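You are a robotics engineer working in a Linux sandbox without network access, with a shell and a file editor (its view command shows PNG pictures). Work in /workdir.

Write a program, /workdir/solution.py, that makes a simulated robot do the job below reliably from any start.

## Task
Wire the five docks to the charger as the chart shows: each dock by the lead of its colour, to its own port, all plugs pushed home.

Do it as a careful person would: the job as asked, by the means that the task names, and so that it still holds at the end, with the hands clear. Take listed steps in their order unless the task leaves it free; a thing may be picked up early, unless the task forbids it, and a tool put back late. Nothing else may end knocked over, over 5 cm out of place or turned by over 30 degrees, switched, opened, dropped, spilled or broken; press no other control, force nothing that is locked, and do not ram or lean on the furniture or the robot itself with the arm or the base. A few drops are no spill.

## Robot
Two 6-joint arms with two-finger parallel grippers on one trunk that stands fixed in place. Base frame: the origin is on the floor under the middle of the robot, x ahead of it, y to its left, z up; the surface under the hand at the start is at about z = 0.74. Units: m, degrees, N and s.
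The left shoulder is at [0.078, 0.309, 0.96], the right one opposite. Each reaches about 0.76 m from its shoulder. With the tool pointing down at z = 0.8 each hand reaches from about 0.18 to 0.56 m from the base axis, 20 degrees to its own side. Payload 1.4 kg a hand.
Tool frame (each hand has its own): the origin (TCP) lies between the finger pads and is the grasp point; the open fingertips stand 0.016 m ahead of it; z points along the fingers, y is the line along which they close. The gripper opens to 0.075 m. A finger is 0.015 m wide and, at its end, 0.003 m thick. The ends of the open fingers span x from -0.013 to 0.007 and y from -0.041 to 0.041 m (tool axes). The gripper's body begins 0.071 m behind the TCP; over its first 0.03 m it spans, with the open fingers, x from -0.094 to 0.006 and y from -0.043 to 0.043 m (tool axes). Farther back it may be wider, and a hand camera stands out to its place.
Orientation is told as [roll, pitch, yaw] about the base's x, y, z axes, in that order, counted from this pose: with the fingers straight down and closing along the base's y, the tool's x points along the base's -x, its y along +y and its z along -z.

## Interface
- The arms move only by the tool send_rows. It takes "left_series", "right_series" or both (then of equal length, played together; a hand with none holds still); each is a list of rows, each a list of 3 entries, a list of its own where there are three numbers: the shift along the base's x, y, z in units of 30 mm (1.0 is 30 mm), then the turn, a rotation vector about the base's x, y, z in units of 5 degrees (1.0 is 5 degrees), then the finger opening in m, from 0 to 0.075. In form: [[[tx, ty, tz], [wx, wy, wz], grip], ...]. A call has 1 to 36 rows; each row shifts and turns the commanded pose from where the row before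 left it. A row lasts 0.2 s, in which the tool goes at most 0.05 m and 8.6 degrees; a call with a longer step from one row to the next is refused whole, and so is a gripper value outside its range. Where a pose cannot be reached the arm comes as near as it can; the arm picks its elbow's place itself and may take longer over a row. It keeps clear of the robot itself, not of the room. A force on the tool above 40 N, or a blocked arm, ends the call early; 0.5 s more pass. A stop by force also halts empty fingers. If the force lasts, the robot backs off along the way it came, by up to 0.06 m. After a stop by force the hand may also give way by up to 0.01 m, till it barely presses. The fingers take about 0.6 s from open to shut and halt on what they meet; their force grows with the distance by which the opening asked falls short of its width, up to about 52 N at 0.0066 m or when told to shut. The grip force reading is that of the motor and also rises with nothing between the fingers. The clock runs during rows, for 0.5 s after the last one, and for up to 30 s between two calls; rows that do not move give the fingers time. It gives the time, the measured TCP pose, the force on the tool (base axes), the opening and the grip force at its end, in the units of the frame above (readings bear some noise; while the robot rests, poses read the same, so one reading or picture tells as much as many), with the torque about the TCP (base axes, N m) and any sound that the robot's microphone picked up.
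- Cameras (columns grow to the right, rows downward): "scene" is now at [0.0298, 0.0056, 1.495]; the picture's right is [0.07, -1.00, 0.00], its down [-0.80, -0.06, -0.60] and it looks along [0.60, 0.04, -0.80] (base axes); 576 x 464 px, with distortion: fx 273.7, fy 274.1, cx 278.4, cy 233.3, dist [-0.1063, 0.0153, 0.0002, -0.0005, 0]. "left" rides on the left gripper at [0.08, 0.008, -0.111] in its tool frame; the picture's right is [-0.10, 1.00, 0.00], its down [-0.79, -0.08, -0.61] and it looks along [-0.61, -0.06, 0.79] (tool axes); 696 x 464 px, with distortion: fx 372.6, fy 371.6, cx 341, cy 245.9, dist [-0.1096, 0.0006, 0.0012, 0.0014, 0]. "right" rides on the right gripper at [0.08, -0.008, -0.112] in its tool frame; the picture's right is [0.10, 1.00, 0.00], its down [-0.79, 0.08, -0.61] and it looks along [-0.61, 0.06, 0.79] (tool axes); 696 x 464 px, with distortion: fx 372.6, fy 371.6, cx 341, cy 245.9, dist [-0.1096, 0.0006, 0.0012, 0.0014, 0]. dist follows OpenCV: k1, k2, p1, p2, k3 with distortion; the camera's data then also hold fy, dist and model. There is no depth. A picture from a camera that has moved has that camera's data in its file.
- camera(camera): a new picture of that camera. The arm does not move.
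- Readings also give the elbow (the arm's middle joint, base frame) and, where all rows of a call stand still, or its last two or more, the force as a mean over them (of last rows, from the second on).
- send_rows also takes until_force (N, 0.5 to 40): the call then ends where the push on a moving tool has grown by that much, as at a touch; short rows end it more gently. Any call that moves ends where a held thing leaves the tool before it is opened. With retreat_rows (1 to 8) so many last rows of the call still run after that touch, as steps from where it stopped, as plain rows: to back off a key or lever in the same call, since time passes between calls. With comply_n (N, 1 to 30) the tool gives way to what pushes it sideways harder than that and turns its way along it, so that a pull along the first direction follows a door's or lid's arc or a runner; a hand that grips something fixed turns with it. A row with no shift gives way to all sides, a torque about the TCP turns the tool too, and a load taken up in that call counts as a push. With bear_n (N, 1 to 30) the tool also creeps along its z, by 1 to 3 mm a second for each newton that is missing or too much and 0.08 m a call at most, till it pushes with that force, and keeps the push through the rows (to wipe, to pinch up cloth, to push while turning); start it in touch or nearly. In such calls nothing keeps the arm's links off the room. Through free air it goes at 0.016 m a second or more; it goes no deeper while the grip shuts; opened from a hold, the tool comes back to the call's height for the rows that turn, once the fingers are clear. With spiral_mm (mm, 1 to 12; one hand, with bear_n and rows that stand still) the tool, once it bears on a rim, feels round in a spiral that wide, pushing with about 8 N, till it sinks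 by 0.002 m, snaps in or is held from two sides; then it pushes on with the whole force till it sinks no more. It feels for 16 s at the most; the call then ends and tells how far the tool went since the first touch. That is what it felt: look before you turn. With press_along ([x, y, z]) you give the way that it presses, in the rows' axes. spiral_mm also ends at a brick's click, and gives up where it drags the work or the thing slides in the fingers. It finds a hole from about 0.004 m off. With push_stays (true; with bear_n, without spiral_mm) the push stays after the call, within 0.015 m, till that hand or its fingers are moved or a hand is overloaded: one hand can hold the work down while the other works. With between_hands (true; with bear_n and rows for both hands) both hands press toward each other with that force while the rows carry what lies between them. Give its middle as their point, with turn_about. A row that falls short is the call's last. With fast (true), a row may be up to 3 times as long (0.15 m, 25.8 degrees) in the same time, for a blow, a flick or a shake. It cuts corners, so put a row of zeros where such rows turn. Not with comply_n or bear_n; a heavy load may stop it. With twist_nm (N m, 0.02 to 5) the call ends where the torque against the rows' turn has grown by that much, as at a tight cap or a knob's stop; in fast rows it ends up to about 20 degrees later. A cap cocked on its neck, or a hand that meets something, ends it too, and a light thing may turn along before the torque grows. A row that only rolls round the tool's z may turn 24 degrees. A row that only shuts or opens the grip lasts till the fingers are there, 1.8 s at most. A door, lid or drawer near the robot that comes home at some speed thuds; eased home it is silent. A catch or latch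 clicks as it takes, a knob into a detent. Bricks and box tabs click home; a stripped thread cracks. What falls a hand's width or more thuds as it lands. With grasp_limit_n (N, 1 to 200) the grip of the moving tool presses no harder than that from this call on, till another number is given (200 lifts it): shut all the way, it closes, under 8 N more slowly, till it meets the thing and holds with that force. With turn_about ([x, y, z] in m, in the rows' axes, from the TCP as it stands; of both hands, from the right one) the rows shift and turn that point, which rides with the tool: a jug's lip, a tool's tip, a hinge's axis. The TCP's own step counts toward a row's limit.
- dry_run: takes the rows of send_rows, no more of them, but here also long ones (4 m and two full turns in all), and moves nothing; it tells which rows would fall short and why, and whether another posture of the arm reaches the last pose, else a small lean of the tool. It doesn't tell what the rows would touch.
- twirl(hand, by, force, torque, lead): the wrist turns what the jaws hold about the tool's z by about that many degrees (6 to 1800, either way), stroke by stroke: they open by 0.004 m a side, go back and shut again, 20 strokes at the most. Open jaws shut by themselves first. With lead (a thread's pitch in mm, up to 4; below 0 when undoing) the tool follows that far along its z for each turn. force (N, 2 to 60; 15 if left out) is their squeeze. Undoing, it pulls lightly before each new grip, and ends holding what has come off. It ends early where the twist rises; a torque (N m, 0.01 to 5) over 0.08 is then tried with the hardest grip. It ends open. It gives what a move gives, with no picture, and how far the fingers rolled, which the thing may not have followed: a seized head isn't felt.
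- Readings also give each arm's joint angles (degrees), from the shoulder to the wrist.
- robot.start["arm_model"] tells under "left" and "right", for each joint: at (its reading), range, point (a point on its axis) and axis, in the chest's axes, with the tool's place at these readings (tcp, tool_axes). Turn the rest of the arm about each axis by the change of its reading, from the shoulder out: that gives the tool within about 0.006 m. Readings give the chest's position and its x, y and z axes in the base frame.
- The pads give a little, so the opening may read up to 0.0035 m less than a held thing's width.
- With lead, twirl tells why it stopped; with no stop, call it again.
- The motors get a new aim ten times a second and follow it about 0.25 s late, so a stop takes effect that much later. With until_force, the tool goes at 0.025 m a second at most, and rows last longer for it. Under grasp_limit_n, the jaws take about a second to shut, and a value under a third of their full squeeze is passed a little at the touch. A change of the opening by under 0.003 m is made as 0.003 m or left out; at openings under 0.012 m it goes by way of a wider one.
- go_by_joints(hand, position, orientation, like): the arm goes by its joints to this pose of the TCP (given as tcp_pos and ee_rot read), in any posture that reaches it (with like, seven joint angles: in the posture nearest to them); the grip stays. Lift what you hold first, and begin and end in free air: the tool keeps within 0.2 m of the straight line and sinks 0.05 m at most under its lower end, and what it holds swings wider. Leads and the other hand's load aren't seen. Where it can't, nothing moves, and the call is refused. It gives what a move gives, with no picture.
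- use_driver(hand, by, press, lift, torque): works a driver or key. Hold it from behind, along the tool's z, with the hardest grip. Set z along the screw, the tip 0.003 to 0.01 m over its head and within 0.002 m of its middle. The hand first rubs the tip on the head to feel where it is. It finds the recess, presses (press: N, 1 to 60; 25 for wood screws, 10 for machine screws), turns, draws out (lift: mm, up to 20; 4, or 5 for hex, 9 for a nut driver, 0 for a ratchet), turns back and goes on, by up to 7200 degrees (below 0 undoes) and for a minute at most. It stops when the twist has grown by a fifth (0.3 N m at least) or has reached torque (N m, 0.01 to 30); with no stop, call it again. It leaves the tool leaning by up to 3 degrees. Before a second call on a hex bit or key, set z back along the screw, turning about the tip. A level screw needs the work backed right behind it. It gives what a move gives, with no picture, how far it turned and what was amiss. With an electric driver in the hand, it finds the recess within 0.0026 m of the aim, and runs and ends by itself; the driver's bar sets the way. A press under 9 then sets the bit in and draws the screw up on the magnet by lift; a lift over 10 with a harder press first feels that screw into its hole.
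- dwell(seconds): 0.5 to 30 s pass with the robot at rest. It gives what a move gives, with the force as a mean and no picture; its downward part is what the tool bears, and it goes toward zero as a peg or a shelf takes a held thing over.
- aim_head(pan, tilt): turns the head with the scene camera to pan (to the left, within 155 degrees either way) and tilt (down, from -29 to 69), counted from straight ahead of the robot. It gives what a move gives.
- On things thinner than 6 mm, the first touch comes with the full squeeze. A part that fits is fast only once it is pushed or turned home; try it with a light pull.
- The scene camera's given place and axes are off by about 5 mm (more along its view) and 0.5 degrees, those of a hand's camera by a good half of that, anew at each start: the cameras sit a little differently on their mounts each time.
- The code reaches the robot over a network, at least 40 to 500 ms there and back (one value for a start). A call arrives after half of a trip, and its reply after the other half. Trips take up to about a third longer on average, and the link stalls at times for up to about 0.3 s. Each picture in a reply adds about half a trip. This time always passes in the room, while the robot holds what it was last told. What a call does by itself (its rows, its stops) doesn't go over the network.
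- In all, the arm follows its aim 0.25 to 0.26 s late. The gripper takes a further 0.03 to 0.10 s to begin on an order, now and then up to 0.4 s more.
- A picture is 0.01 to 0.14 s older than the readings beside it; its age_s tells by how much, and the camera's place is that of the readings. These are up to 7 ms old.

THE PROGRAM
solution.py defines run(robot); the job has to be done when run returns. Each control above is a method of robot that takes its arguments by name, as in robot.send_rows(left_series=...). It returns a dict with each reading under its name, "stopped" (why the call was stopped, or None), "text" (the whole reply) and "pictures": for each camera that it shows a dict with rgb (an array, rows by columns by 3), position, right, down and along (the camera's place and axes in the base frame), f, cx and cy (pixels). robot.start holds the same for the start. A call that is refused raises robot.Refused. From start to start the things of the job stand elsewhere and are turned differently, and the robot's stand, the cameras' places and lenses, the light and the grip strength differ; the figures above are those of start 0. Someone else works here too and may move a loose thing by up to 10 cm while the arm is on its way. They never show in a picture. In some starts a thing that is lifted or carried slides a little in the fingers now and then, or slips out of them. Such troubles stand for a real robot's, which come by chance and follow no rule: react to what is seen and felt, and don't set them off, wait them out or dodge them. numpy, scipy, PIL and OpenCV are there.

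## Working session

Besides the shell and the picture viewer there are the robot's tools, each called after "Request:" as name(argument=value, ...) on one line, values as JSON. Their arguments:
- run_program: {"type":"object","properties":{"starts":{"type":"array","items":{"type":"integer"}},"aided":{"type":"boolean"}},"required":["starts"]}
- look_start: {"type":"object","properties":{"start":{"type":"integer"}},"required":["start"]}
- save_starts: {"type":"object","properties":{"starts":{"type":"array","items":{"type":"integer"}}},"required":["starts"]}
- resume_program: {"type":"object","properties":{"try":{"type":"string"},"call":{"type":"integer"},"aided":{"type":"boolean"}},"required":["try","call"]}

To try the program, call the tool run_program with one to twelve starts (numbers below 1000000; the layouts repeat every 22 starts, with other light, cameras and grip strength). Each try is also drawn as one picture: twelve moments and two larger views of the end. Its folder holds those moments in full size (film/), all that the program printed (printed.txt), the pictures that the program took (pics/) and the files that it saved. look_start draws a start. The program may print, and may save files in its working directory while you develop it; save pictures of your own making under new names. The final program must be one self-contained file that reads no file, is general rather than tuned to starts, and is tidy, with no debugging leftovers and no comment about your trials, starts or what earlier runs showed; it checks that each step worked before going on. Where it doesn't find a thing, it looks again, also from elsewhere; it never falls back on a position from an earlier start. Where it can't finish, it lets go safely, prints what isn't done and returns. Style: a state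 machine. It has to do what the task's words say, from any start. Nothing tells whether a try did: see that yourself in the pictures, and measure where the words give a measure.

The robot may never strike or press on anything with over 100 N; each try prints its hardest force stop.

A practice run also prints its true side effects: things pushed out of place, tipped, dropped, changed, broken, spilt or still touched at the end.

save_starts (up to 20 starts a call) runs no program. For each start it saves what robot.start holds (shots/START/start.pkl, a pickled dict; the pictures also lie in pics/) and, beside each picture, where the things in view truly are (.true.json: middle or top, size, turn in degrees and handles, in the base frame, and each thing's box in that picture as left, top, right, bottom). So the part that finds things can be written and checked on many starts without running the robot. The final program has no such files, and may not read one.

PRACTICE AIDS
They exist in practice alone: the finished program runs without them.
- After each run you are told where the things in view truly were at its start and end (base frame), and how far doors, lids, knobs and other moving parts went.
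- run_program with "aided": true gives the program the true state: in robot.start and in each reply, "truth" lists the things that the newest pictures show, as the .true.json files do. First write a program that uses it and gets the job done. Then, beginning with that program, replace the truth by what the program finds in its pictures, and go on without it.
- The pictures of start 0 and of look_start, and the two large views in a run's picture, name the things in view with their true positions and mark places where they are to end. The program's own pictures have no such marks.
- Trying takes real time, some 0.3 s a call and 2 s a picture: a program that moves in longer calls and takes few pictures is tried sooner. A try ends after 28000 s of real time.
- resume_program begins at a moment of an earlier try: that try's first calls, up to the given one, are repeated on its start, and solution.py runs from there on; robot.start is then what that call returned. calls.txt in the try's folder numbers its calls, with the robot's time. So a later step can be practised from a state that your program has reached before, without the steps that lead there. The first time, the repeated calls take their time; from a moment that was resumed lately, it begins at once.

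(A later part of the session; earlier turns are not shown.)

```bash
cd /workdir; cat src/p6_plan.py; cat dev/brief.py dev/hooks.py
```

```text
# ----------------------------------------------------------------------------
# Room to move: clearances, routes, grips and places to set a plug down.
# ----------------------------------------------------------------------------

PUSH_PITCH = 43 * DEG                           # keeps the hand off both the table and the socket's face
PITCH_RANGE = np.array([35, 53]) * DEG
PUSH_REACH = 0.38                               # an arm pushes badly farther to the side of its shoulder
HOVER = 0.055
SPREAD = 0.012                                  # how much wider than a thing the fingers open
LEASH = 0.43                                    # how far apart the ends of a cord may be taken
CRUISE = TABLE + 0.085                          # takes the fingers over the cords of seated plugs
STAGES = np.stack(np.meshgrid(np.arange(0.21, 0.62, 0.015), np.arange(-0.72, 0.721, 0.03), [LYING],
                              indexing="ij"), -1)[:, :, 0]
HEADINGS = np.arange(-180, 180, 15) * DEG
FINGER_SECTIONS = [(.002, .012, .003), (-.010, .007, .005), (.002, -.004, .009), (-.020, -.008, .010),
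                   (-.002, -.025, .017), (-.035, -.025, .017), (-.005, -.05, .024), (-.035, -.05, .024),
                   (-.06, -.055, .024)]         # tool x, tool z, thickness
PALM = ([(x, y, -.086, .017) for x in (-.079, -.044, -.009) for y in (-.04, -.014, .014, .04)]
        + [(x, y, z, .007) for x in (-.087, -.001) for y in (-.05, .05) for z in (-.078, -.094)]
        + [(-.044, 0, -.125, .035), (-.044, 0, -.166, .04), (.08, 0, -.111, .022), (.04, 0, -.115, .012)])
TRUNK = np.array([[[-.3, -.48, 0], [.17, .48, .852]], [[-.1, -.06, 0], [.08, .06, 1.6]],
                  [[0, .23, 0], [.135, .38, 1.0]], [[0, -.38, 0], [.135, -.23, 1.0]]])


def hand_spheres(opening):
    fingers = [(x, side * (opening + t) / 2, z, t / 2) for x, z, t in FINGER_SECTIONS for side in (-1, 1)]
    spheres = np.array(fingers + PALM)
    return spheres[:, :3], spheres[:, 3]


def gap(points, radii, boxes):
    """The least distance between any of some spheres (last but one axis) and some boxes."""
    least = np.full(points.shape[:-2], np.inf)
    for low, high in boxes:
        outside = np.maximum(np.maximum(low - points, points - high), 0)
        least = np.minimum(least, (length(outside) - radii).min(-1))
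    return least


def box(point, low, high):
    return np.array([point + low, point + high])


def fixture_boxes(feet):
    """Boxes round the charger, the docks, what stands in them and the chart behind."""
    *docks, charger = feet
    boxes = [box(charger, -CHARGER * [0, .5, 0], CHARGER * [1, .5, 1]),
             box(charger, [0.02, -0.12, 0], [0.07, 0.12, 0.004]),
             box(charger, [0.075, -0.6, 0], [0.4, 0.6, 0.35])]
    for foot in docks:
        boxes += [box(foot, -DOCK * [0, .5, 0], DOCK * [1, .5, 1]),
                  box(foot, [0.022, -0.025, 0], [0.072, 0.025, 0.245]),
                  box(foot, [-0.02, -0.01, 0], [0, 0.01, 0.009])]
    return boxes


def room(arm, tcp, axes, opening, boxes):
    """Clearance of the hand and forearm at true poses; below zero also where out of reach."""
    tcp, axes = np.broadcast_arrays(tcp[..., None], axes)
    shape, tcp, axes = tcp.shape[:-2], tcp[..., 0].reshape(-1, 3), axes.reshape(-1, 3, 3)
    q, margin = arm.joints_for(tcp, axes)
    result, fine = np.full(len(q), -1.0), margin > 2.5 * DEG
    centres, radii = hand_spheres(opening)
    read_tcp, read_axes, joints, hinges = arm.linkage.forward(q[fine])
    hand = tcp[fine, None] + centres @ np.swapaxes(axes[fine], 1, 2)
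    forearm = joints[:, None, 3] + np.array([0, .2, .4])[:, None] * (joints[:, None, 2] - joints[:, None, 3])
    motor = joints[:, None, 4] - 0.065 * hinges[:, None, 4]
    own = gap(read_tcp[:, None] + centres @ np.swapaxes(read_axes, 1, 2), radii, TRUNK)
    result[fine] = np.min([gap(hand, radii, boxes), gap(forearm, 0.05, boxes), gap(motor, 0.04, boxes),
                           np.where(own > 0, own + 0.02, -1),
                           (hand[..., 2] - radii)[:, -len(PALM):].min(1) - TABLE], 0)
    return result.reshape(shape)


def by_joints(arm, poses):
    """Rows through some poses with the joints moving evenly between them."""
    knots = np.array([arm.linkage.inverse(p - arm.model[SHIFT], a)[0] for p, a in poses])
    spans = [max(abs(b - a).max() / (6 * DEG), 1e-6) for a, b in zip(knots, knots[1:])]
    spans = np.r_[0, np.cumsum(np.maximum(spans, length(np.diff([p for p, _ in poses], axis=0)) / 0.03))]
    marks = np.r_[np.linspace(0, spans[-1], int(spans[-1]) + 3)[1:-1], spans[-1] - np.array([.3, .08, 0]) * min(spans[-1] / 2, 1)]
    tcp, axes, _, _ = arm.linkage.forward(np.stack([np.interp(marks, spans, q) for q in knots.T], -1))
    return tcp + arm.model[SHIFT], axes


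def route(arm, goal, boxes, anchor=None):
    """Rows to a pose that keep clear of all, and within a cord's length of its anchor."""
    start = arm.pose
    ends = [room(arm, *pose, arm.grip, boxes) for pose in (start, goal)]
    if ends[1] < 0:
        raise Setback(f"the {arm.side} hand has no room where it is to go")
    lifts = [EZ * up - EX * back for up in (0, 0.045, 0.09, 0.16, 0.24) for back in (0, 0.04, 0.09)]
    ways = sorted(itertools.product(lifts, repeat=2), key=lambda pair: length(pair[0]) + length(pair[1]))
    middle = np.array([0.33, (start[0][1] + goal[0][1]) / 2, 0.96]), tool_axes(0, 0)
    for wanted, detour, (rise, fall) in itertools.product((0.022, 0.008), ([], [middle]), ways):
        poses = [start, (start[0] + rise, start[1]), *detour, (goal[0] + fall, goal[1]), goal]
        for tcp, axes in (arm.sweep(poses, 0.03, 6.5 * DEG), by_joints(arm, poses)):
            way_out, way_in = length(tcp - start[0]), length(tcp - goal[0])
            needed = np.minimum(wanted, np.minimum(ends[0] + way_out / 4, ends[1] + way_in / 4) - 0.003)
            floor = np.minimum(CRUISE, np.minimum(start[0][2] + way_out * 0.6, goal[0][2] + way_in * 0.6)) - 0.004
            leash = np.inf if anchor is None else max(LEASH, length(np.array([start[0], goal[0]]) - anchor).max()) + 0.01
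            if ((tcp[:, 2] >= floor).all() and (anchor is None or length(tcp - anchor).max() < leash)
                    and arm.joints_for(tcp, axes)[1].min() > 0.6 * DEG
                    and abs(np.diff(arm.joints_for(tcp, axes)[0], axis=0)).max(initial=0) < 30 * DEG
                    and (room(arm, tcp, axes, arm.grip, boxes) >= needed).all()):
                return tcp, axes
    raise Setback(f"the {arm.side} hand finds no clear way")


class Grip:
    """A way to hold a lying plug by its sides: from behind or (flipped) from its tip."""

    def __init__(self, arm, pitch, roll=0.0, flipped=False):
        self.arm, self.pitch, self.roll, self.flipped = arm, pitch, roll, flipped
        self.steep = pitch < PITCH_RANGE[0]
        self.can_push = not self.steep and not flipped

    def pose(self, centre, yaw, tilt=0.0):
        """The tool's pose; a steep grip takes the plug's upper part, above any cord beside it."""
        frame = turn(2, yaw) @ turn(1, -tilt) @ turn(2, np.pi * self.flipped)
        axes = frame @ tool_axes(0, self.pitch, self.roll)
        behind, low = 0.007 - 0.005 * self.pitch / PUSH_PITCH, 0.001 if self.steep else 0.003
        return centre - frame @ [behind, 0, low] - axes @ FINGERTIP, axes

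    def room(self, centre, yaw, boxes, opening=0.03, tilt=0.0):
        tcp, axes = self.pose(centre, yaw, tilt)
        return np.minimum(*(room(self.arm, tcp + EZ * up, axes, opening, boxes) for up in (0, HOVER)))

    def tipping(self, stage, sense, boxes):
        """The pose that tips a plug over from its side, and the way out from it; None without room."""
        tcp, axes = self.pose(stage.centre, stage.yaw)
        roll = spin(stage.axes[:, 0] * sense * 55 * DEG)
        tcp, axes, away = stage.centre + EZ * 0.003 + roll @ (tcp - stage.centre), roll @ axes, roll[:, 2]
        clear = room(self.arm, tcp + np.array([0 * EZ, EZ * 0.04, away * HOVER]), axes, 0.03, boxes).min() > 0.004
        return (tcp, axes, away) if clear else None

    def winding(self, centre, yaw):
        """The hand's yaw, counted on past a half turn as the arm's joints add up to it."""
        base = bearing(centre - self.arm.linkage.base)
        return base + wrap(yaw + np.pi * self.flipped - base)


class Planner:
    """Chooses grips, and places on the table to set a plug down."""

    def __init__(self, arms, fixtures):
        self.arms, self.fixtures, self.maps = arms, fixtures, {}

    def open_grips(self, plug, boxes):
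        """The grips with room at a plug, the plainer ones first; failing those, grips that lean aside."""
        grips = []
        for pitches, rolls in (((43, 38, 48, 0, 15, 28, -12), (0,)), ((0, 15, 28), (-18, 18))):
            for flipped, pitch, roll, arm in itertools.product((False, True), pitches, rolls, self.arms):
                grip = Grip(arm, pitch * DEG, roll * DEG, flipped)
                if grip.room(plug.centre, plug.yaw, boxes, plug.width + SPREAD) > 0.004:
                    grips.append(grip)
            if grips:
                break
        return grips

    def reach(self, grip):
        """At which stages and headings a grip has room."""
        key = grip.arm, grip.pitch, grip.roll
        if key not in self.maps:
            self.maps[key] = np.stack([Grip(*key).room(STAGES, yaw, self.fixtures) for yaw in HEADINGS], -1) > 0.008
        return np.roll(self.maps[key], len(HEADINGS) // 2 * grip.flipped, -1)

    def pushers(self, home):
        """The arms that can push a plug home there."""
        def fit(arm):
            return min(room(arm, *Grip(arm, pitch).pose(home.centre - EX * back, 0), 0.03, self.fixtures)
                       for pitch in PUSH_PITCH + np.array([-4, 4]) * DEG for back in (0, 0.022))
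        near = [arm for arm in self.arms if abs(arm.linkage.base[1] - home.centre[1]) < PUSH_REACH]
        return [arm for arm in near if fit(arm) > 0] or [max(self.arms, key=fit)]

    def readiness(self, home):
        """How surely a plug at each stage and heading can be taken in a grip for pushing it home."""
        return np.max([ndimage.uniform_filter(self.reach(Grip(arm, PUSH_PITCH)) * 1.0, (3, 3, 5),
                                              mode=("constant", "constant", "wrap")) for arm in self.pushers(home)], 0)

    def cheapest(self, grips, plug, anchor, cost, boxes, tip_sense=0):
        """The grip and the stage with the least cost, given one for each stage and heading; or None.

        A cord that is bent far round from its other end, the anchor, springs back or loops.
        """
        options, chord = [], bearing(plug.centre - anchor)
        unturned = wrap(plug.yaw - chord) - wrap(bearing(STAGES - anchor) - chord)[..., None]
        for grip in grips:
            turns = grip.winding(STAGES[..., None, :], HEADINGS) - grip.winding(plug.centre, plug.yaw)
            bend = abs(unturned + turns)
            total = cost + 0.04 * abs(turns) + 0.05 * (bend + abs(grip.pitch)) + 3 * (bend - 100 * DEG).clip(0)
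            total = np.where(self.reach(grip) & (abs(turns) < 170 * DEG), total, np.inf)
            for at in zip(*np.unravel_index(np.argsort(total, None)[:200], total.shape)):
                stage = Plug(STAGES[at[:2]], HEADINGS[at[2]], plug.width)
                if (np.isfinite(total[at]) and grip.room(stage.centre, stage.yaw, boxes) > 0.006
                        and (not tip_sense or grip.tipping(stage, tip_sense, boxes))):
                    options.append((total[at], grip, stage))
                    break
        return min(options, key=lambda option: option[0])[1:] if options else None
import sys,re
# brief.py run [from_call] [to_call] [-v]
V='-v' in sys.argv; A=[a for a in sys.argv if a!='-v']
L=open(f'/workdir/runs/{A[1]}/say.txt').read().split('\n')
lo=int(A[2]) if len(A)>2 else 0; hi=int(A[3]) if len(A)>3 else 1e9
n=0; out=''
for l in L:
    m=re.match(r'-- (\w+) #(\d+) t=\d+ ?(\w*)',l)
    if m: n=int(m[2])
    if not lo<=n<=hi: continue
    l=re.sub(r"the (\w+) lead's (\w)\w+ plug",lambda m:m[1][0].upper()+{'d':'s','c':'f'}[m[2]],l)
    l=re.sub(r' +',' ',l).replace('[ ','[').replace(' ]',']').replace('. ',' ').replace('.]',']')
    l=re.sub(r'stopped in row (\d+) \((\w)\w+ hand\): ',r'r\1 \2 ',l); l=re.sub(r' \(the readings.*|; the commanded.*','',l).replace('HEARD ','*').replace('the force on the tool passed its limit at ','')
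    if m:
        if m[1]=='locate': out+=f'\n{m[3]} #{n}'
        elif V or m[1] in('search','tug','inspect','finish','recover','align','reseat'): out+=f' {m[1]}#{n}'
        elif m[1]=='push': out+=' push'
    elif V: out+=' '+l
    elif l.startswith(' hold #'): pass
    elif l.startswith(' land') and 'fixed' not in l: pass
    elif l.startswith(' miss'): out+=' '+re.search(r'miss (\[.*?\])',l)[1]
    elif l.startswith(' low'): out+=' '+re.sub(r' at .*width','',l)
    else: out+=' '+re.sub(r' \|err.*ttilt 0| \|err.*(?= ttilt)','',l)
print(re.sub(' +',' ',out))

import time, traceback
LOG=[]
S0=np.c_[np.array([[.485,.38],[.485,.29],[.565,-.25],[.485,-.39],[.485,-.48]]+[[.565,.067-.036*k] for k in range(5)]),[.774]*10]
def nm(end): return end.name.split()[1][0].upper()+end.kind[0]
def TR(w,end):
    return w.robot.truth.get(f"{end.name.split()[1]} {end.kind} plug")
def cmp(w,end,p):
    t=TR(w,end); s='at %s yaw %.0f w %.1f'%(p.centre.round(3)[:2],p.yaw/DEG,p.width*1e3)
    if not t: return s
    d=(p.centre-np.array(t['centre']))@turn(2,p.yaw)*1e3
    return s+' |err %s yaw %.0f ttilt %d'%(d.round(0),wrap(p.yaw-(t['yaw']+90)*DEG)/DEG,t['tilt']-90)
def slim(v):
    u=copy.copy(v); u.arm=getattr(getattr(v,'arm',None),'side','head'); u.rgb=cv2.imencode('.png',v.rgb)[1]; return u.__dict__
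_fit=fit_plug
def fit_plug(*a,**k):
    p,e=_fit(*a,**k); fit_plug.err=e; fit_plug.plug=p; fit_plug.guess=a[2]; fit_plug.view=a[0]; return p,e
_fs=face_shift
def face_shift(*a):
    r=_fs(*a); face_shift.r=r; return r
_cs=chart_scores
def chart_scores(*a):
    r=_cs(*a)
    m,g=zip(*map(best_match,r)); say('    chart',''.join(str(k) for x in m for k in x)=='012430123410324',np.round(g,2))
    return r
class Dev(Wiring):
    def run(self):
        self.t0=time.time()
        for name in 'find_layout measure_sockets read_chart choose locate search plan grasp set_aside tug carry align push release recover finish inspect reseat'.split():
            setattr(self,name,self.logged(name,getattr(self,name)))
        try: Wiring.run(self)
        except Exception: say(traceback.format_exc()); raise
        finally:
            keep=dict(log=LOG,friction={a.side:a.friction.__dict__ for a in self.arms},models={a.side:a.model for a in self.arms},start={k:v for k,v in self.robot.start.items()})
            if self.ends:
                keep['eyes']={getattr(k,'side',k):e.__dict__ for k,e in self.eyes.items()}
                keep['sockets']=[dict(point=s.point,face=s.face,in_dock=s.in_dock) for s in self.survey.sockets]
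            pickle.dump(keep,open('log.pkl','wb'))
            say('END calls',self.robot.n,'sim %.0f'%self.robot.clock,'real %.0f'%(time.time()-self.t0),'cpu %.0f'%time.process_time(),'setbacks',self.setbacks,'seated',sum(e.seated for e in self.ends))
    def rec(self,what,view,end=None,**k):
        e=end or self.end
        LOG.append(dict(what=what,view=slim(view),n=self.robot.n,**(dict(lead=e.lead,kind=e.kind,truth=TR(self,e),socket=e.socket.point) if e else {}),
                        **{a:(b.__dict__.copy() if isinstance(b,Plug) else b) for a,b in k.items()}))
    def head_view(self,n):
        v=Wiring.head_view(self,n)
        if self.ends: self.rec('head',self.survey.place_head(v),boxes=self.fixed(),all=dict(self.robot.truth))
        return v
    def logged(self,name,f):
        def g():
            say('--',name,'#%d'%self.robot.n,'t=%.0f'%self.robot.clock,nm(self.end) if self.end else '')
            if self.robot.clock>getattr(self,'LIMIT',2200) and name=='choose': say('TIME LIMIT'); return None
            fit_plug.view=None
            try: r=f()
            except (Setback,self.robot.Refused) as t:
                say('!! SETBACK',t); raise
            except Exception:
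                say('!! ERROR',traceback.format_exc()); raise
            finally:
                if name in('grasp','reseat') and fit_plug.view:
                    say('    low %.2f'%fit_plug.err,cmp(self,self.end,fit_plug.plug),'width',self.grip.arm.width)
                    self.rec('low',fit_plug.view,guess=fit_plug.guess,plug=fit_plug.plug)
            e=self.end
            if name=='measure_sockets':
                P=np.array([s.point for s in self.survey.sockets]); c=P[7]-S0[7]; self.S=S0+np.r_[np.round(c[:2]/.05)*.05,0]
                say('socket err %.1f'%(abs(P-self.S).max()*1e3),[len(s.sightings) for s in self.survey.sockets])
            if name=='locate' and r.__name__=='plan': say('   ',cmp(self,e,e.plug),*[k.upper() for k,v in self.around.__dict__.items() if v])
            if name=='plan' and r.__name__=='grasp':
                g=self.grip; say('    grip',g.arm.side,round(g.pitch/DEG),'flip'*g.flipped,'roll%d'%(g.roll/DEG) if g.roll else '',*(['stage',self.stage.centre[:2],round(self.stage.yaw/DEG)] if self.stage else []),'tow'*int(e.needs_tow))
            return r
        g.__name__=name
        return g
    def spot(self,view,near,reach):
        r=Wiring.spot(self,view,near,reach); self.rec('top',view,near=near,reach=reach,**(dict(plug=self.end.plug) if r else {}))
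        if not r: say('    notseen near',near[:2].round(2),'true',(TR(self,self.end) or {}).get('centre'))
        return r
    def see_hold(self):
        g=self.hold.plug(self.grip.arm.pose); fit_plug.view=None
        try: return Wiring.see_hold(self)
        finally:
            if fit_plug.view:
                p=self.hold.plug(fit_plug.view.tool); t=TR(self,self.end)
                self.rec('hold',fit_plug.view,guess=g,plug=p)
                say('    hold #%d %.2f'%(self.robot.n,fit_plug.err),(self.hold.rear*1e3).round(1),'lp %.0f'%(self.hold.pitch/DEG),'tilt %.0f'%(p.tilt/DEG),'true',t and t['tilt']-90)
    def descend(self,arm,tcp,axes):
        n=self.robot.n
        try: return Wiring.descend(self,arm,tcp,axes)
        finally: say('    land',((arm.pose[0]-tcp)*1e3).round(1),'fixed'*(self.robot.n-n>2))
    def last_look(self,grip,guess):
        p=None
        try:
            p=Wiring.last_look(self,grip,guess); return p
        finally:
            if p: fit_plug.plug=p
            if p and p.tilt: say('    NOSEDOWN %.0f'%(p.tilt/DEG))
    def plan_tug(self,view):
        r=Wiring.plan_tug(self,view); self.rec('top',view,near=self.end.place,reach=0.16)
        if r: say('    piece',r[0].centre[:2].round(3),r[1].arm.side,round(r[1].pitch/DEG),'to',r[2].centre[:2])
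        return r
    def standing_out(self,view,end):
        r=Wiring.standing_out(self,view,end); self.rec('home',view,end,guess=fit_plug.guess,plug=fit_plug.plug)
        say('   ',nm(end),'%.2f %.1f'%(fit_plug.err,r*1e3),'' if r<PROUD else 'OUT'); return r
    def miss(self):
        m=Wiring.miss(self); t=TR(self,self.end); true=None
        if t:
            tip=np.array(t['centre'])+0.023*np.array([1,np.sin((t['yaw']+90)*DEG),np.sin((t['tilt']-90)*DEG)])
            true=((tip-self.S[length(self.S-self.end.socket.point).argmin()])*1e3).round(1)
        say('      miss',(m[1:]*1e3).round(1),'true',true,'shift',(face_shift.r[0][1:]*1e3).round(1),'score %.2f'%face_shift.r[1]); return m
def run(robot):
    Dev(Rec(robot)).run()
```

```bash
cd /workdir; python3 dev/brief.py 041_start3 | cut -c1-900
```

```text
 socket err 1.0 [6, 7, 8, 7, 6, 6, 8, 8, 8, 6] chart True [1.11 0.93 0.27]
Rs #63 at [0.377 -0.282] yaw -88 w 11.9 grip right 43 low 0.03 0.0121 align#73 [-0.8 0.6] push *snap
Ys #83 at [0.327 -0.123] yaw -94 w 12.4 PINNED
Ps #85 at [0.427 -0.227] yaw -94 w 12.3 grip left 48 stage [0.375 -0.24] -45 low 0.08 0.0121
Ps #98 at [0.378 -0.244] yaw -51 w 12.5 ttilt -1 grip right 43 low 0.03 0.0121 align#109 [-1.7 -3.5] [2.6 3.7] [0.7 1.1] push *snap
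Ys #125 at [0.328 -0.123] yaw -94 w 12.4 PINNED
Gf #127 at [0.29 0.233] yaw 91 w 16.3 grip left 0 stage [0.315 0.66] 75 tow low 0.01 0.016
Ys #142 at [0.328 -0.123] yaw -94 w 12.4 PINNED
Bf #144 at [0.38 0.382] yaw 91 w 15.6 grip left -12 flip stage [0.375 0.33] 60 tow low 0.01 0.016
Ys #159 at [0.328 -0.123] yaw -94 w 12.4 PINNED
Rf #161 at [0.358 0.024] yaw 72 w 16.7 ttilt -2 FLANKED grip left 0 stage [0.435 0] 45 !! SETBACK the fingers closed to 0.0175 m on Rf low 0.01 0.0175 recover#169
Rf #173 at [0.357 0.023] yaw 71 w 16.4 ttilt -1 FLANKED tug#175 piece [0.307 -0.096] right 0 to [0.315 -0.18]
Ys #187 at [0.327 -0.123] yaw -85 w 12.3 PINNED
Rf #189 at [0.334 -0.062] yaw 50 w 17.0 ttilt -5 FLANKED grip left 0 stage [0.375 0] 75 land [-0.7 -1.1 2.9] fixed low 0.01 0.0164
Rf #203 at [0.375 -0.001] yaw 69 w 16.4 ttilt -3 grip right 43 low 0.03 0.016 align#214 [-0.8 2.3] [-0 0.1] push *snap
Ys #227 at [0.325 -0.128] yaw -93 w 12.4 grip right -12 flip stage [0.36 -0.15] -30 low 0.01 0.0121
Ys #239 at [0.359 -0.159] yaw -38 w 12.2 grip right 43 low 0.02 0.0121 align#249 [-0.6 -2.8] [1.4 4.1] [0.3 0.4] push *snap
Yf #265 at [0.307 0.134] yaw 85 w 16.3 FLANKED grip left 0 stage [0.42 0.09] 30 !! SETBACK the fingers closed to 0.0226 m on Yf low 0.01 0.0226 recover#272
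Yf #276 at [0.309 0.133] yaw 85 w 16.7 FLANKED tug#278 piece [0.303 0.063] right 0 to [0.315 -0.03]
Yf #291 at [0.324 0.036] yaw 58 w 16.8 grip left 0 stage [0.42 0.09] 30 low 0.01 0.016
Yf #303 at [0.418 0.093] yaw 40 w 16.5 ttilt -4 grip left 43 NOSEDOWN -4 land [-2.1 -2.5 -0.3] fixed low 0.05 0.016 align#315 [0.7 3.1] [-1.8 2.7] [-0.6 0.5] push *snap
Pf #331 at [0.45 0.214] yaw 68 w 16.4 grip left 43 low 0.03 0.016 align#341 [0.5 4.3] [-0.4 0.2] push *snap
Bs #354 at [0.398 -0.112] yaw -98 w 12.3 COVERED FLANKED tug#356 piece [0.405 -0.043] left 0 to [0.375 0.03]
Bs #370 at [0.373 -0.055] yaw -114 w 12.7 ttilt -8 FLANKED grip left 0 stage [0.36 -0.03] -75 land [2.6 -1.6 2.8] fixed low 0.01 0.0121
Bs #383 at [0.357 -0.052] yaw -96 w 11.7 grip left 43 !! SETBACK the fingers closed to 0.0156 m on Bs low 0.14 0.0156 recover#390
Bs #394 at [0.356 -0.051] yaw -97 w 11.6 grip left 0 stage [0.315 -0.09] -75 !! SETBACK the fingers closed to 0.0156 m on Bs low 0.02 0.0156 recover#401
Bs #405 at [0.356 -0.051] yaw -97 w 11.2 tug#407 piece [0.368 0.014] left 0 to [0.36 0.09]
Bs #421 notseen near [0.3 0.2] true [0.302, 0.198, 0.748]
Bs #425 at [0.426 0.286] yaw 126 w 15.5 grip left -12 flip stage [0.375 0.33] 60 !! SETBACK the fingers closed to 0.016 m on Bs low 0.01 0.016 recover#432
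Bs #436 at [0.305 0.197] yaw 152 w 14.4 tug#438 piece [0.367 0.161] left 0 to [0.435 0.24]
Bs #450 at [0.361 0.217] yaw 146 w 13.4 grip left -12 flip stage [0.345 0.33] 60 !! SETBACK the fingers closed to 0.0156 m on Bs low 0.01 0.0156 recover#457
Bs #461 at [0.361 0.217] yaw 145 w 13.4 tug#463 piece [0.42 0.146] left 0 to [0.375 0.03] land [0 0.1 -0.1] fixed
Bf #476 at [0.438 0.227] yaw 90 w 15.8 grip left 0 stage [0.36 0.6] 45 tow low 0.01 0.016
Bs #490 at [0.458 0.182] yaw -31 w 12.4 grip left 43 !! SETBACK the fingers closed to 0.0152 m on Bs low 0.08 0.0152 recover#497
Bs #501 at [0.46 0.183] yaw -30 w 12.7 grip left 15 stage [0.45 0.18] -30 !! SETBACK the fingers closed to 0.0148 m on Bs low 0.03 0.0148 recover#508
Bs #512 at [0.46 0.184] yaw -29 w 12.9 tug#514 piece [0.407 0.217] left 0 to [0.345 0.27]
Bs #526 at [0.393 0.229] yaw -18 w 10.6 grip left 43 STOP r1 l 40 N land [-0.3 0.5 -0.4] fixed !! SETBACK the fingers closed to 0.0101 m on Bs low 0.04 0.0101 recover#534
Bs #539 notseen near [0.39 0.23] true [0.394, 0.226, 0.746] at [0.396 0.226] yaw -18 w 10.5 grip left 28 stage [0.39 0.21] 0 low 0.01 0.0101
Bs #553 at [0.39 0.205] yaw -6 w 12.8 grip left 43 !! SETBACK the fingers closed to 0.0101 m on Bs low 0.10 0.0101 recover#560
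Bf #564 at [0.355 0.611] yaw 68 w 16.4 grip left 43 low 0.05 0.016 align#574 [-0.3 0.2] push *snap
Gs #584 at [0.291 0.107] yaw -83 w 12.2 grip left 43 low 0.05 0.0121 align#594 [0.1 -0] push *snap
Gf #604 at [0.311 0.613] yaw 35 w 16.5 ttilt -1 grip left 43 low 0.04 0.016 align#615 [-2.9 1.1] [-0.7 2.1] [2.9 -1.5] [0.8 -2.7] [-3.1 2.2] [1 0.1] push STOP r11 l the arm was blocked STOP r10 l 40 N *snap inspect#645 Rs 0.02 0.8 Ys 0.02 1.3 Ys 0.02 1.0 Ps 0.02 0.7 Rf 0.01 -0.2 Pf 0.01 -0.3 Yf 0.01 -0.2 Bf 0.01 1.5 Gf 0.01 0.3 Bf 0.02 1.4 Gs 0.02 2.2 OUT Gs 0.03 1.8 reseat#662 low 0.02 0.0121 push STOP r13 l the arm was blocked STOP r10 l the arm was blocked STOP r9 l the arm was blocked STOP r14 l the arm was blocked STOP r10 l the arm was blocked inspect#685 Gs 0.02 1.3 Gs 0.03 1.0 inspect#691 Rs 0.02 0.6 Ys 0.02 1.2 Ys 0.02 1.0 Ys 0.02 1.0 Ps 0.02 0.8 Rf 0.01 -0.2 Pf 0.02 -0.5 Yf 0.01 -0.4 Bf 0.01 1.5 Gf 0.01 0.2 Bf 0.01 1.5 Gs 0.02 1.4 Gs 0.03 1.1 finish#712 END calls 712 sim 1696 real 1918 cpu 109 setbacks 10 seated 9 
```

```bash
cd /workdir; python3 dev/brief.py 041_start8 | cut -c1-900; cat tmp/u1.py tmp/v2.py
```

```text
 socket err 2.6 [6, 7, 7, 7, 6, 5, 6, 7, 7, 5] chart True [1.11 0.88 0.31]
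Rs #61 at [0.363 -0.139] yaw -90 w 12.1 grip right 0 stage [0.375 -0.15] -30 low 0.01 0.0122
Rs #73 at [0.38 -0.155] yaw -48 w 12.2 ttilt -8 grip right 43 NOSEDOWN -7 low 0.06 0.0118 align#84 [-1.3 3.7] [0.5 -0.1] push *snap
Ys #97 at [0.326 -0.118] yaw -91 w 12.5 FLANKED grip right -12 flip stage [0.36 -0.15] -30 land [-0.9 -0.4 3.7] fixed low 0.01 0.0122
Ys #110 at [0.362 -0.166] yaw -49 w 12.2 ttilt -2 FLANKED grip right 28 stage [0.375 -0.21] -30 low 0.01 0.0118
Ys #122 at [0.37 -0.227] yaw -62 w 12.2 ttilt -4 FLANKED grip right 28 stage [0.375 -0.27] -30 !! SETBACK something is in the fingers' way at Ys low 0.02 0.0252 recover#129
Ys #132 at [0.371 -0.227] yaw -64 w 13.0 ttilt -4 FLANKED tug#134 piece [0.328 -0.135] right 0 to [0.3 -0.06]
Ys #146 at [0.319 -0.212] yaw -85 w 12.1 grip right 15 stage [0.345 -0.27] -45 low 0.01 0.0122
Ys #158 at [0.344 -0.266] yaw -51 w 10.8 FLANKED grip right 43 !! SETBACK the fingers closed to 0.0152 m on Ys low 0.10 0.0152 recover#165
Ys #169 at [0.343 -0.267] yaw -54 w 10.7 grip right 15 stage [0.36 -0.36] -30 !! SETBACK the fingers closed to 0.0152 m on Ys low 0.03 0.0152 recover#176
Ys #180 at [0.342 -0.268] yaw -55 w 10.7 tug#182 piece [0.297 -0.195] right 0 to [0.3 -0.09]
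Ys #194 at [0.3 -0.207] yaw -110 w 11.9 FLANKED grip right -12 flip stage [0.33 -0.33] -60 land [-1.5 -1 2.2] fixed low 0.01 0.0122
Ys #207 at [0.326 -0.333] yaw -56 w 12.4 grip right 43 !! SETBACK the fingers closed to 0.0152 m on Ys low 0.11 0.0152 recover#214
Ys #218 at [0.325 -0.335] yaw -61 w 11.8 grip right 0 stage [0.36 -0.39] -45 !! SETBACK the fingers closed to 0.0155 m on Ys low 0.02 0.0155 recover#225
Ys #229 at [0.324 -0.336] yaw -61 w 11.7 tug#231 piece [0.295 -0.282] right 0 to [0.315 -0.18]
Ys #243 at [0.315 -0.249] yaw -85 w 12.0 FLANKED grip right 0 stage [0.36 -0.39] -45 low 0.01 0.0104
Ys #255 at [0.365 -0.385] yaw -38 w 11.9 grip right 43 !! SETBACK the fingers closed to 0.01 m on Ys low 0.05 0.01 recover#262
Ys #266 at [0.365 -0.387] yaw -41 w 11.9 grip right 0 stage [0.36 -0.45] -45 low 0.01 0.01
Ys #278 at [0.365 -0.445] yaw -47 w 11.1 grip right 43 !! SETBACK the fingers closed to 0.01 m on Ys low 0.06 0.01 recover#285
Ps #289 at [0.461 -0.14] yaw -91 w 12.3 grip left 28 roll18 stage [0.375 -0.15] -30 low 0.01 0.0118
Ps #302 at [0.374 -0.157] yaw -51 w 12.6 ttilt -4 grip right 43 low 0.05 0.0118 align#313 [-0.3 -0.1] push *snap
Gf #323 at [0.267 0.247] yaw 108 w 15.9 grip left 0 stage [0.315 0.69] 75 tow low 0.01 0.0159
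Bf #337 at [0.404 0.36] yaw 90 w 16.1 grip left 28 stage [0.375 0.66] 45 tow low 0.02 0.0155
Rf #351 at [0.345 0.104] yaw 70 w 16.6 ttilt -4 grip right 43 NOSEDOWN -4 low 0.05 0.0159 align#362 [-0.5 1.9] [-0.7 2.4] [0.1 0] push *snap
Pf #378 at [0.451 0.303] yaw 44 w 16.6 ttilt -4 grip left 43 low 0.02 0.0163 align#388 [-0.8 3.1] [0.3 0.9] push *snap
Bs #401 at [0.396 0.204] yaw -71 w 12.1 grip left 43 low 0.01 0.0118 align#411 [0.1 0.2] push *snap
Bf #421 at [0.392 0.68] yaw 41 w 16.2 grip left 43 land [-1 -0.4 -0.2] fixed low 0.02 0.0163 align#433 [-1 3.2] [0.6 0.1] push *snap
Gs #446 at [0.338 0.21] yaw -67 w 12.2 COVERED FLANKED PINNED tug#448 piece [0.31 0.271] left 0 to [0.3 0.36]
Gs #460 at [0.311 0.291] yaw -44 w 11.8 ttilt -7 grip left 43 NOSEDOWN -6 low 0.04 0.0118 align#471 [-1.8 1.5] [0 0.3] push *snap
Gf #484 at [0.29 0.67] yaw 37 w 16.2 grip left 43 low 0.02 0.0159 align#495 [0.4 3.2] [0.5 0.4] push *snap
Yf #508 at [0.361 0.275] yaw 96 w 16.2 FLANKED PINNED grip left 0 stage [0.39 0.3] 45 low 0.01 0.0163
Yf #520 at [0.388 0.302] yaw 67 w 16.4 ttilt -2 PINNED grip left 43 low 0.02 0.0159 align#530 [2.2 -0.8] [1 1.6] [-3.2 -0.7] [-1.4 1.9] [0.9 0.3] push *snap inspect#552 Rs 0.02 0.9 Ps 0.02 0.8 Rf 0.01 0.0 Pf 0.04 -2.9 Yf 0.01 -0.3 Bf 0.01 0.2 Gf 0.01 -0.4 Gs 0.02 0.9 Bs 0.06 0.8 finish#565 END calls 565 sim 1196 real 1643 cpu 81 setbacks 7 seated 9 
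exec(open('/workdir/dev/data.py').read())
ims=[];lab=[]
for arg in sys.argv[1:]:
  run,ns=arg.split(':'); D=loadlog(run)
  for n in map(int,ns.split(',')):
    r=min((r for r in D['log'] if r['what']!='head'),key=lambda r:abs(r['n']-n-0.1))
    v=r['view']; p=r.get('plug',r.get('guess')); m=D['eye'][r['side']].masks(v)
    col=(m@np.array([(0,80,255),(0,200,0),(255,120,200),(230,200,0),(255,0,0)])).clip(0,255).astype(np.uint8)
    c=p.centre if p else r['near']; h=120 if r['what']=='top' else 60
    ims+= [crop(v,c,h,120//h),crop(v,c,h,120//h,col,[(p,(255,255,255))] if p else [])]; lab+=['%s %s %d'%(run[9:],r['what'],r['n'])]*2
sheet(ims,6,'/workdir/tmp/a.png',lab)
exec(open('/workdir/dev/data.py').read())
# call-numbered pictures: RUN:n,n
import re
ims=[];lab=[]
for arg in sys.argv[2:]:
  run,ns=arg.split(':')
  cams=[int(l.split()[0]) for l in open(f'/workdir/runs/{run}/calls.txt') if 'camera' in l]
  pics=sorted((p for p in glob.glob(f'/workdir/runs/{run}/pics/*.png') if not os.path.basename(p).startswith('000')),key=lambda p:int(os.path.basename(p).split('_')[0]))
  print(len(cams),len(pics))
  for n in map(int,ns.split(',')):
    k=int(np.argmin(abs(np.array(cams)-n))); ims.append(cv2.resize(cv2.imread(pics[k]),(696,464))); lab.append('%s %d'%(run,cams[k]))
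sheet(ims,int(sys.argv[1]),'/workdir/tmp/a.png',lab)
```

```bash
cd /workdir; python3 tmp/u1.py 041_start3:385,388,396,399,452,455,492,495,528,540,555,558 ; cp tmp/a.png tmp/b.png; python3 tmp/u1.py 041_start8:148,151,160,163,171,174,209,212,245,257,268,280
```

```text
(no output)
```

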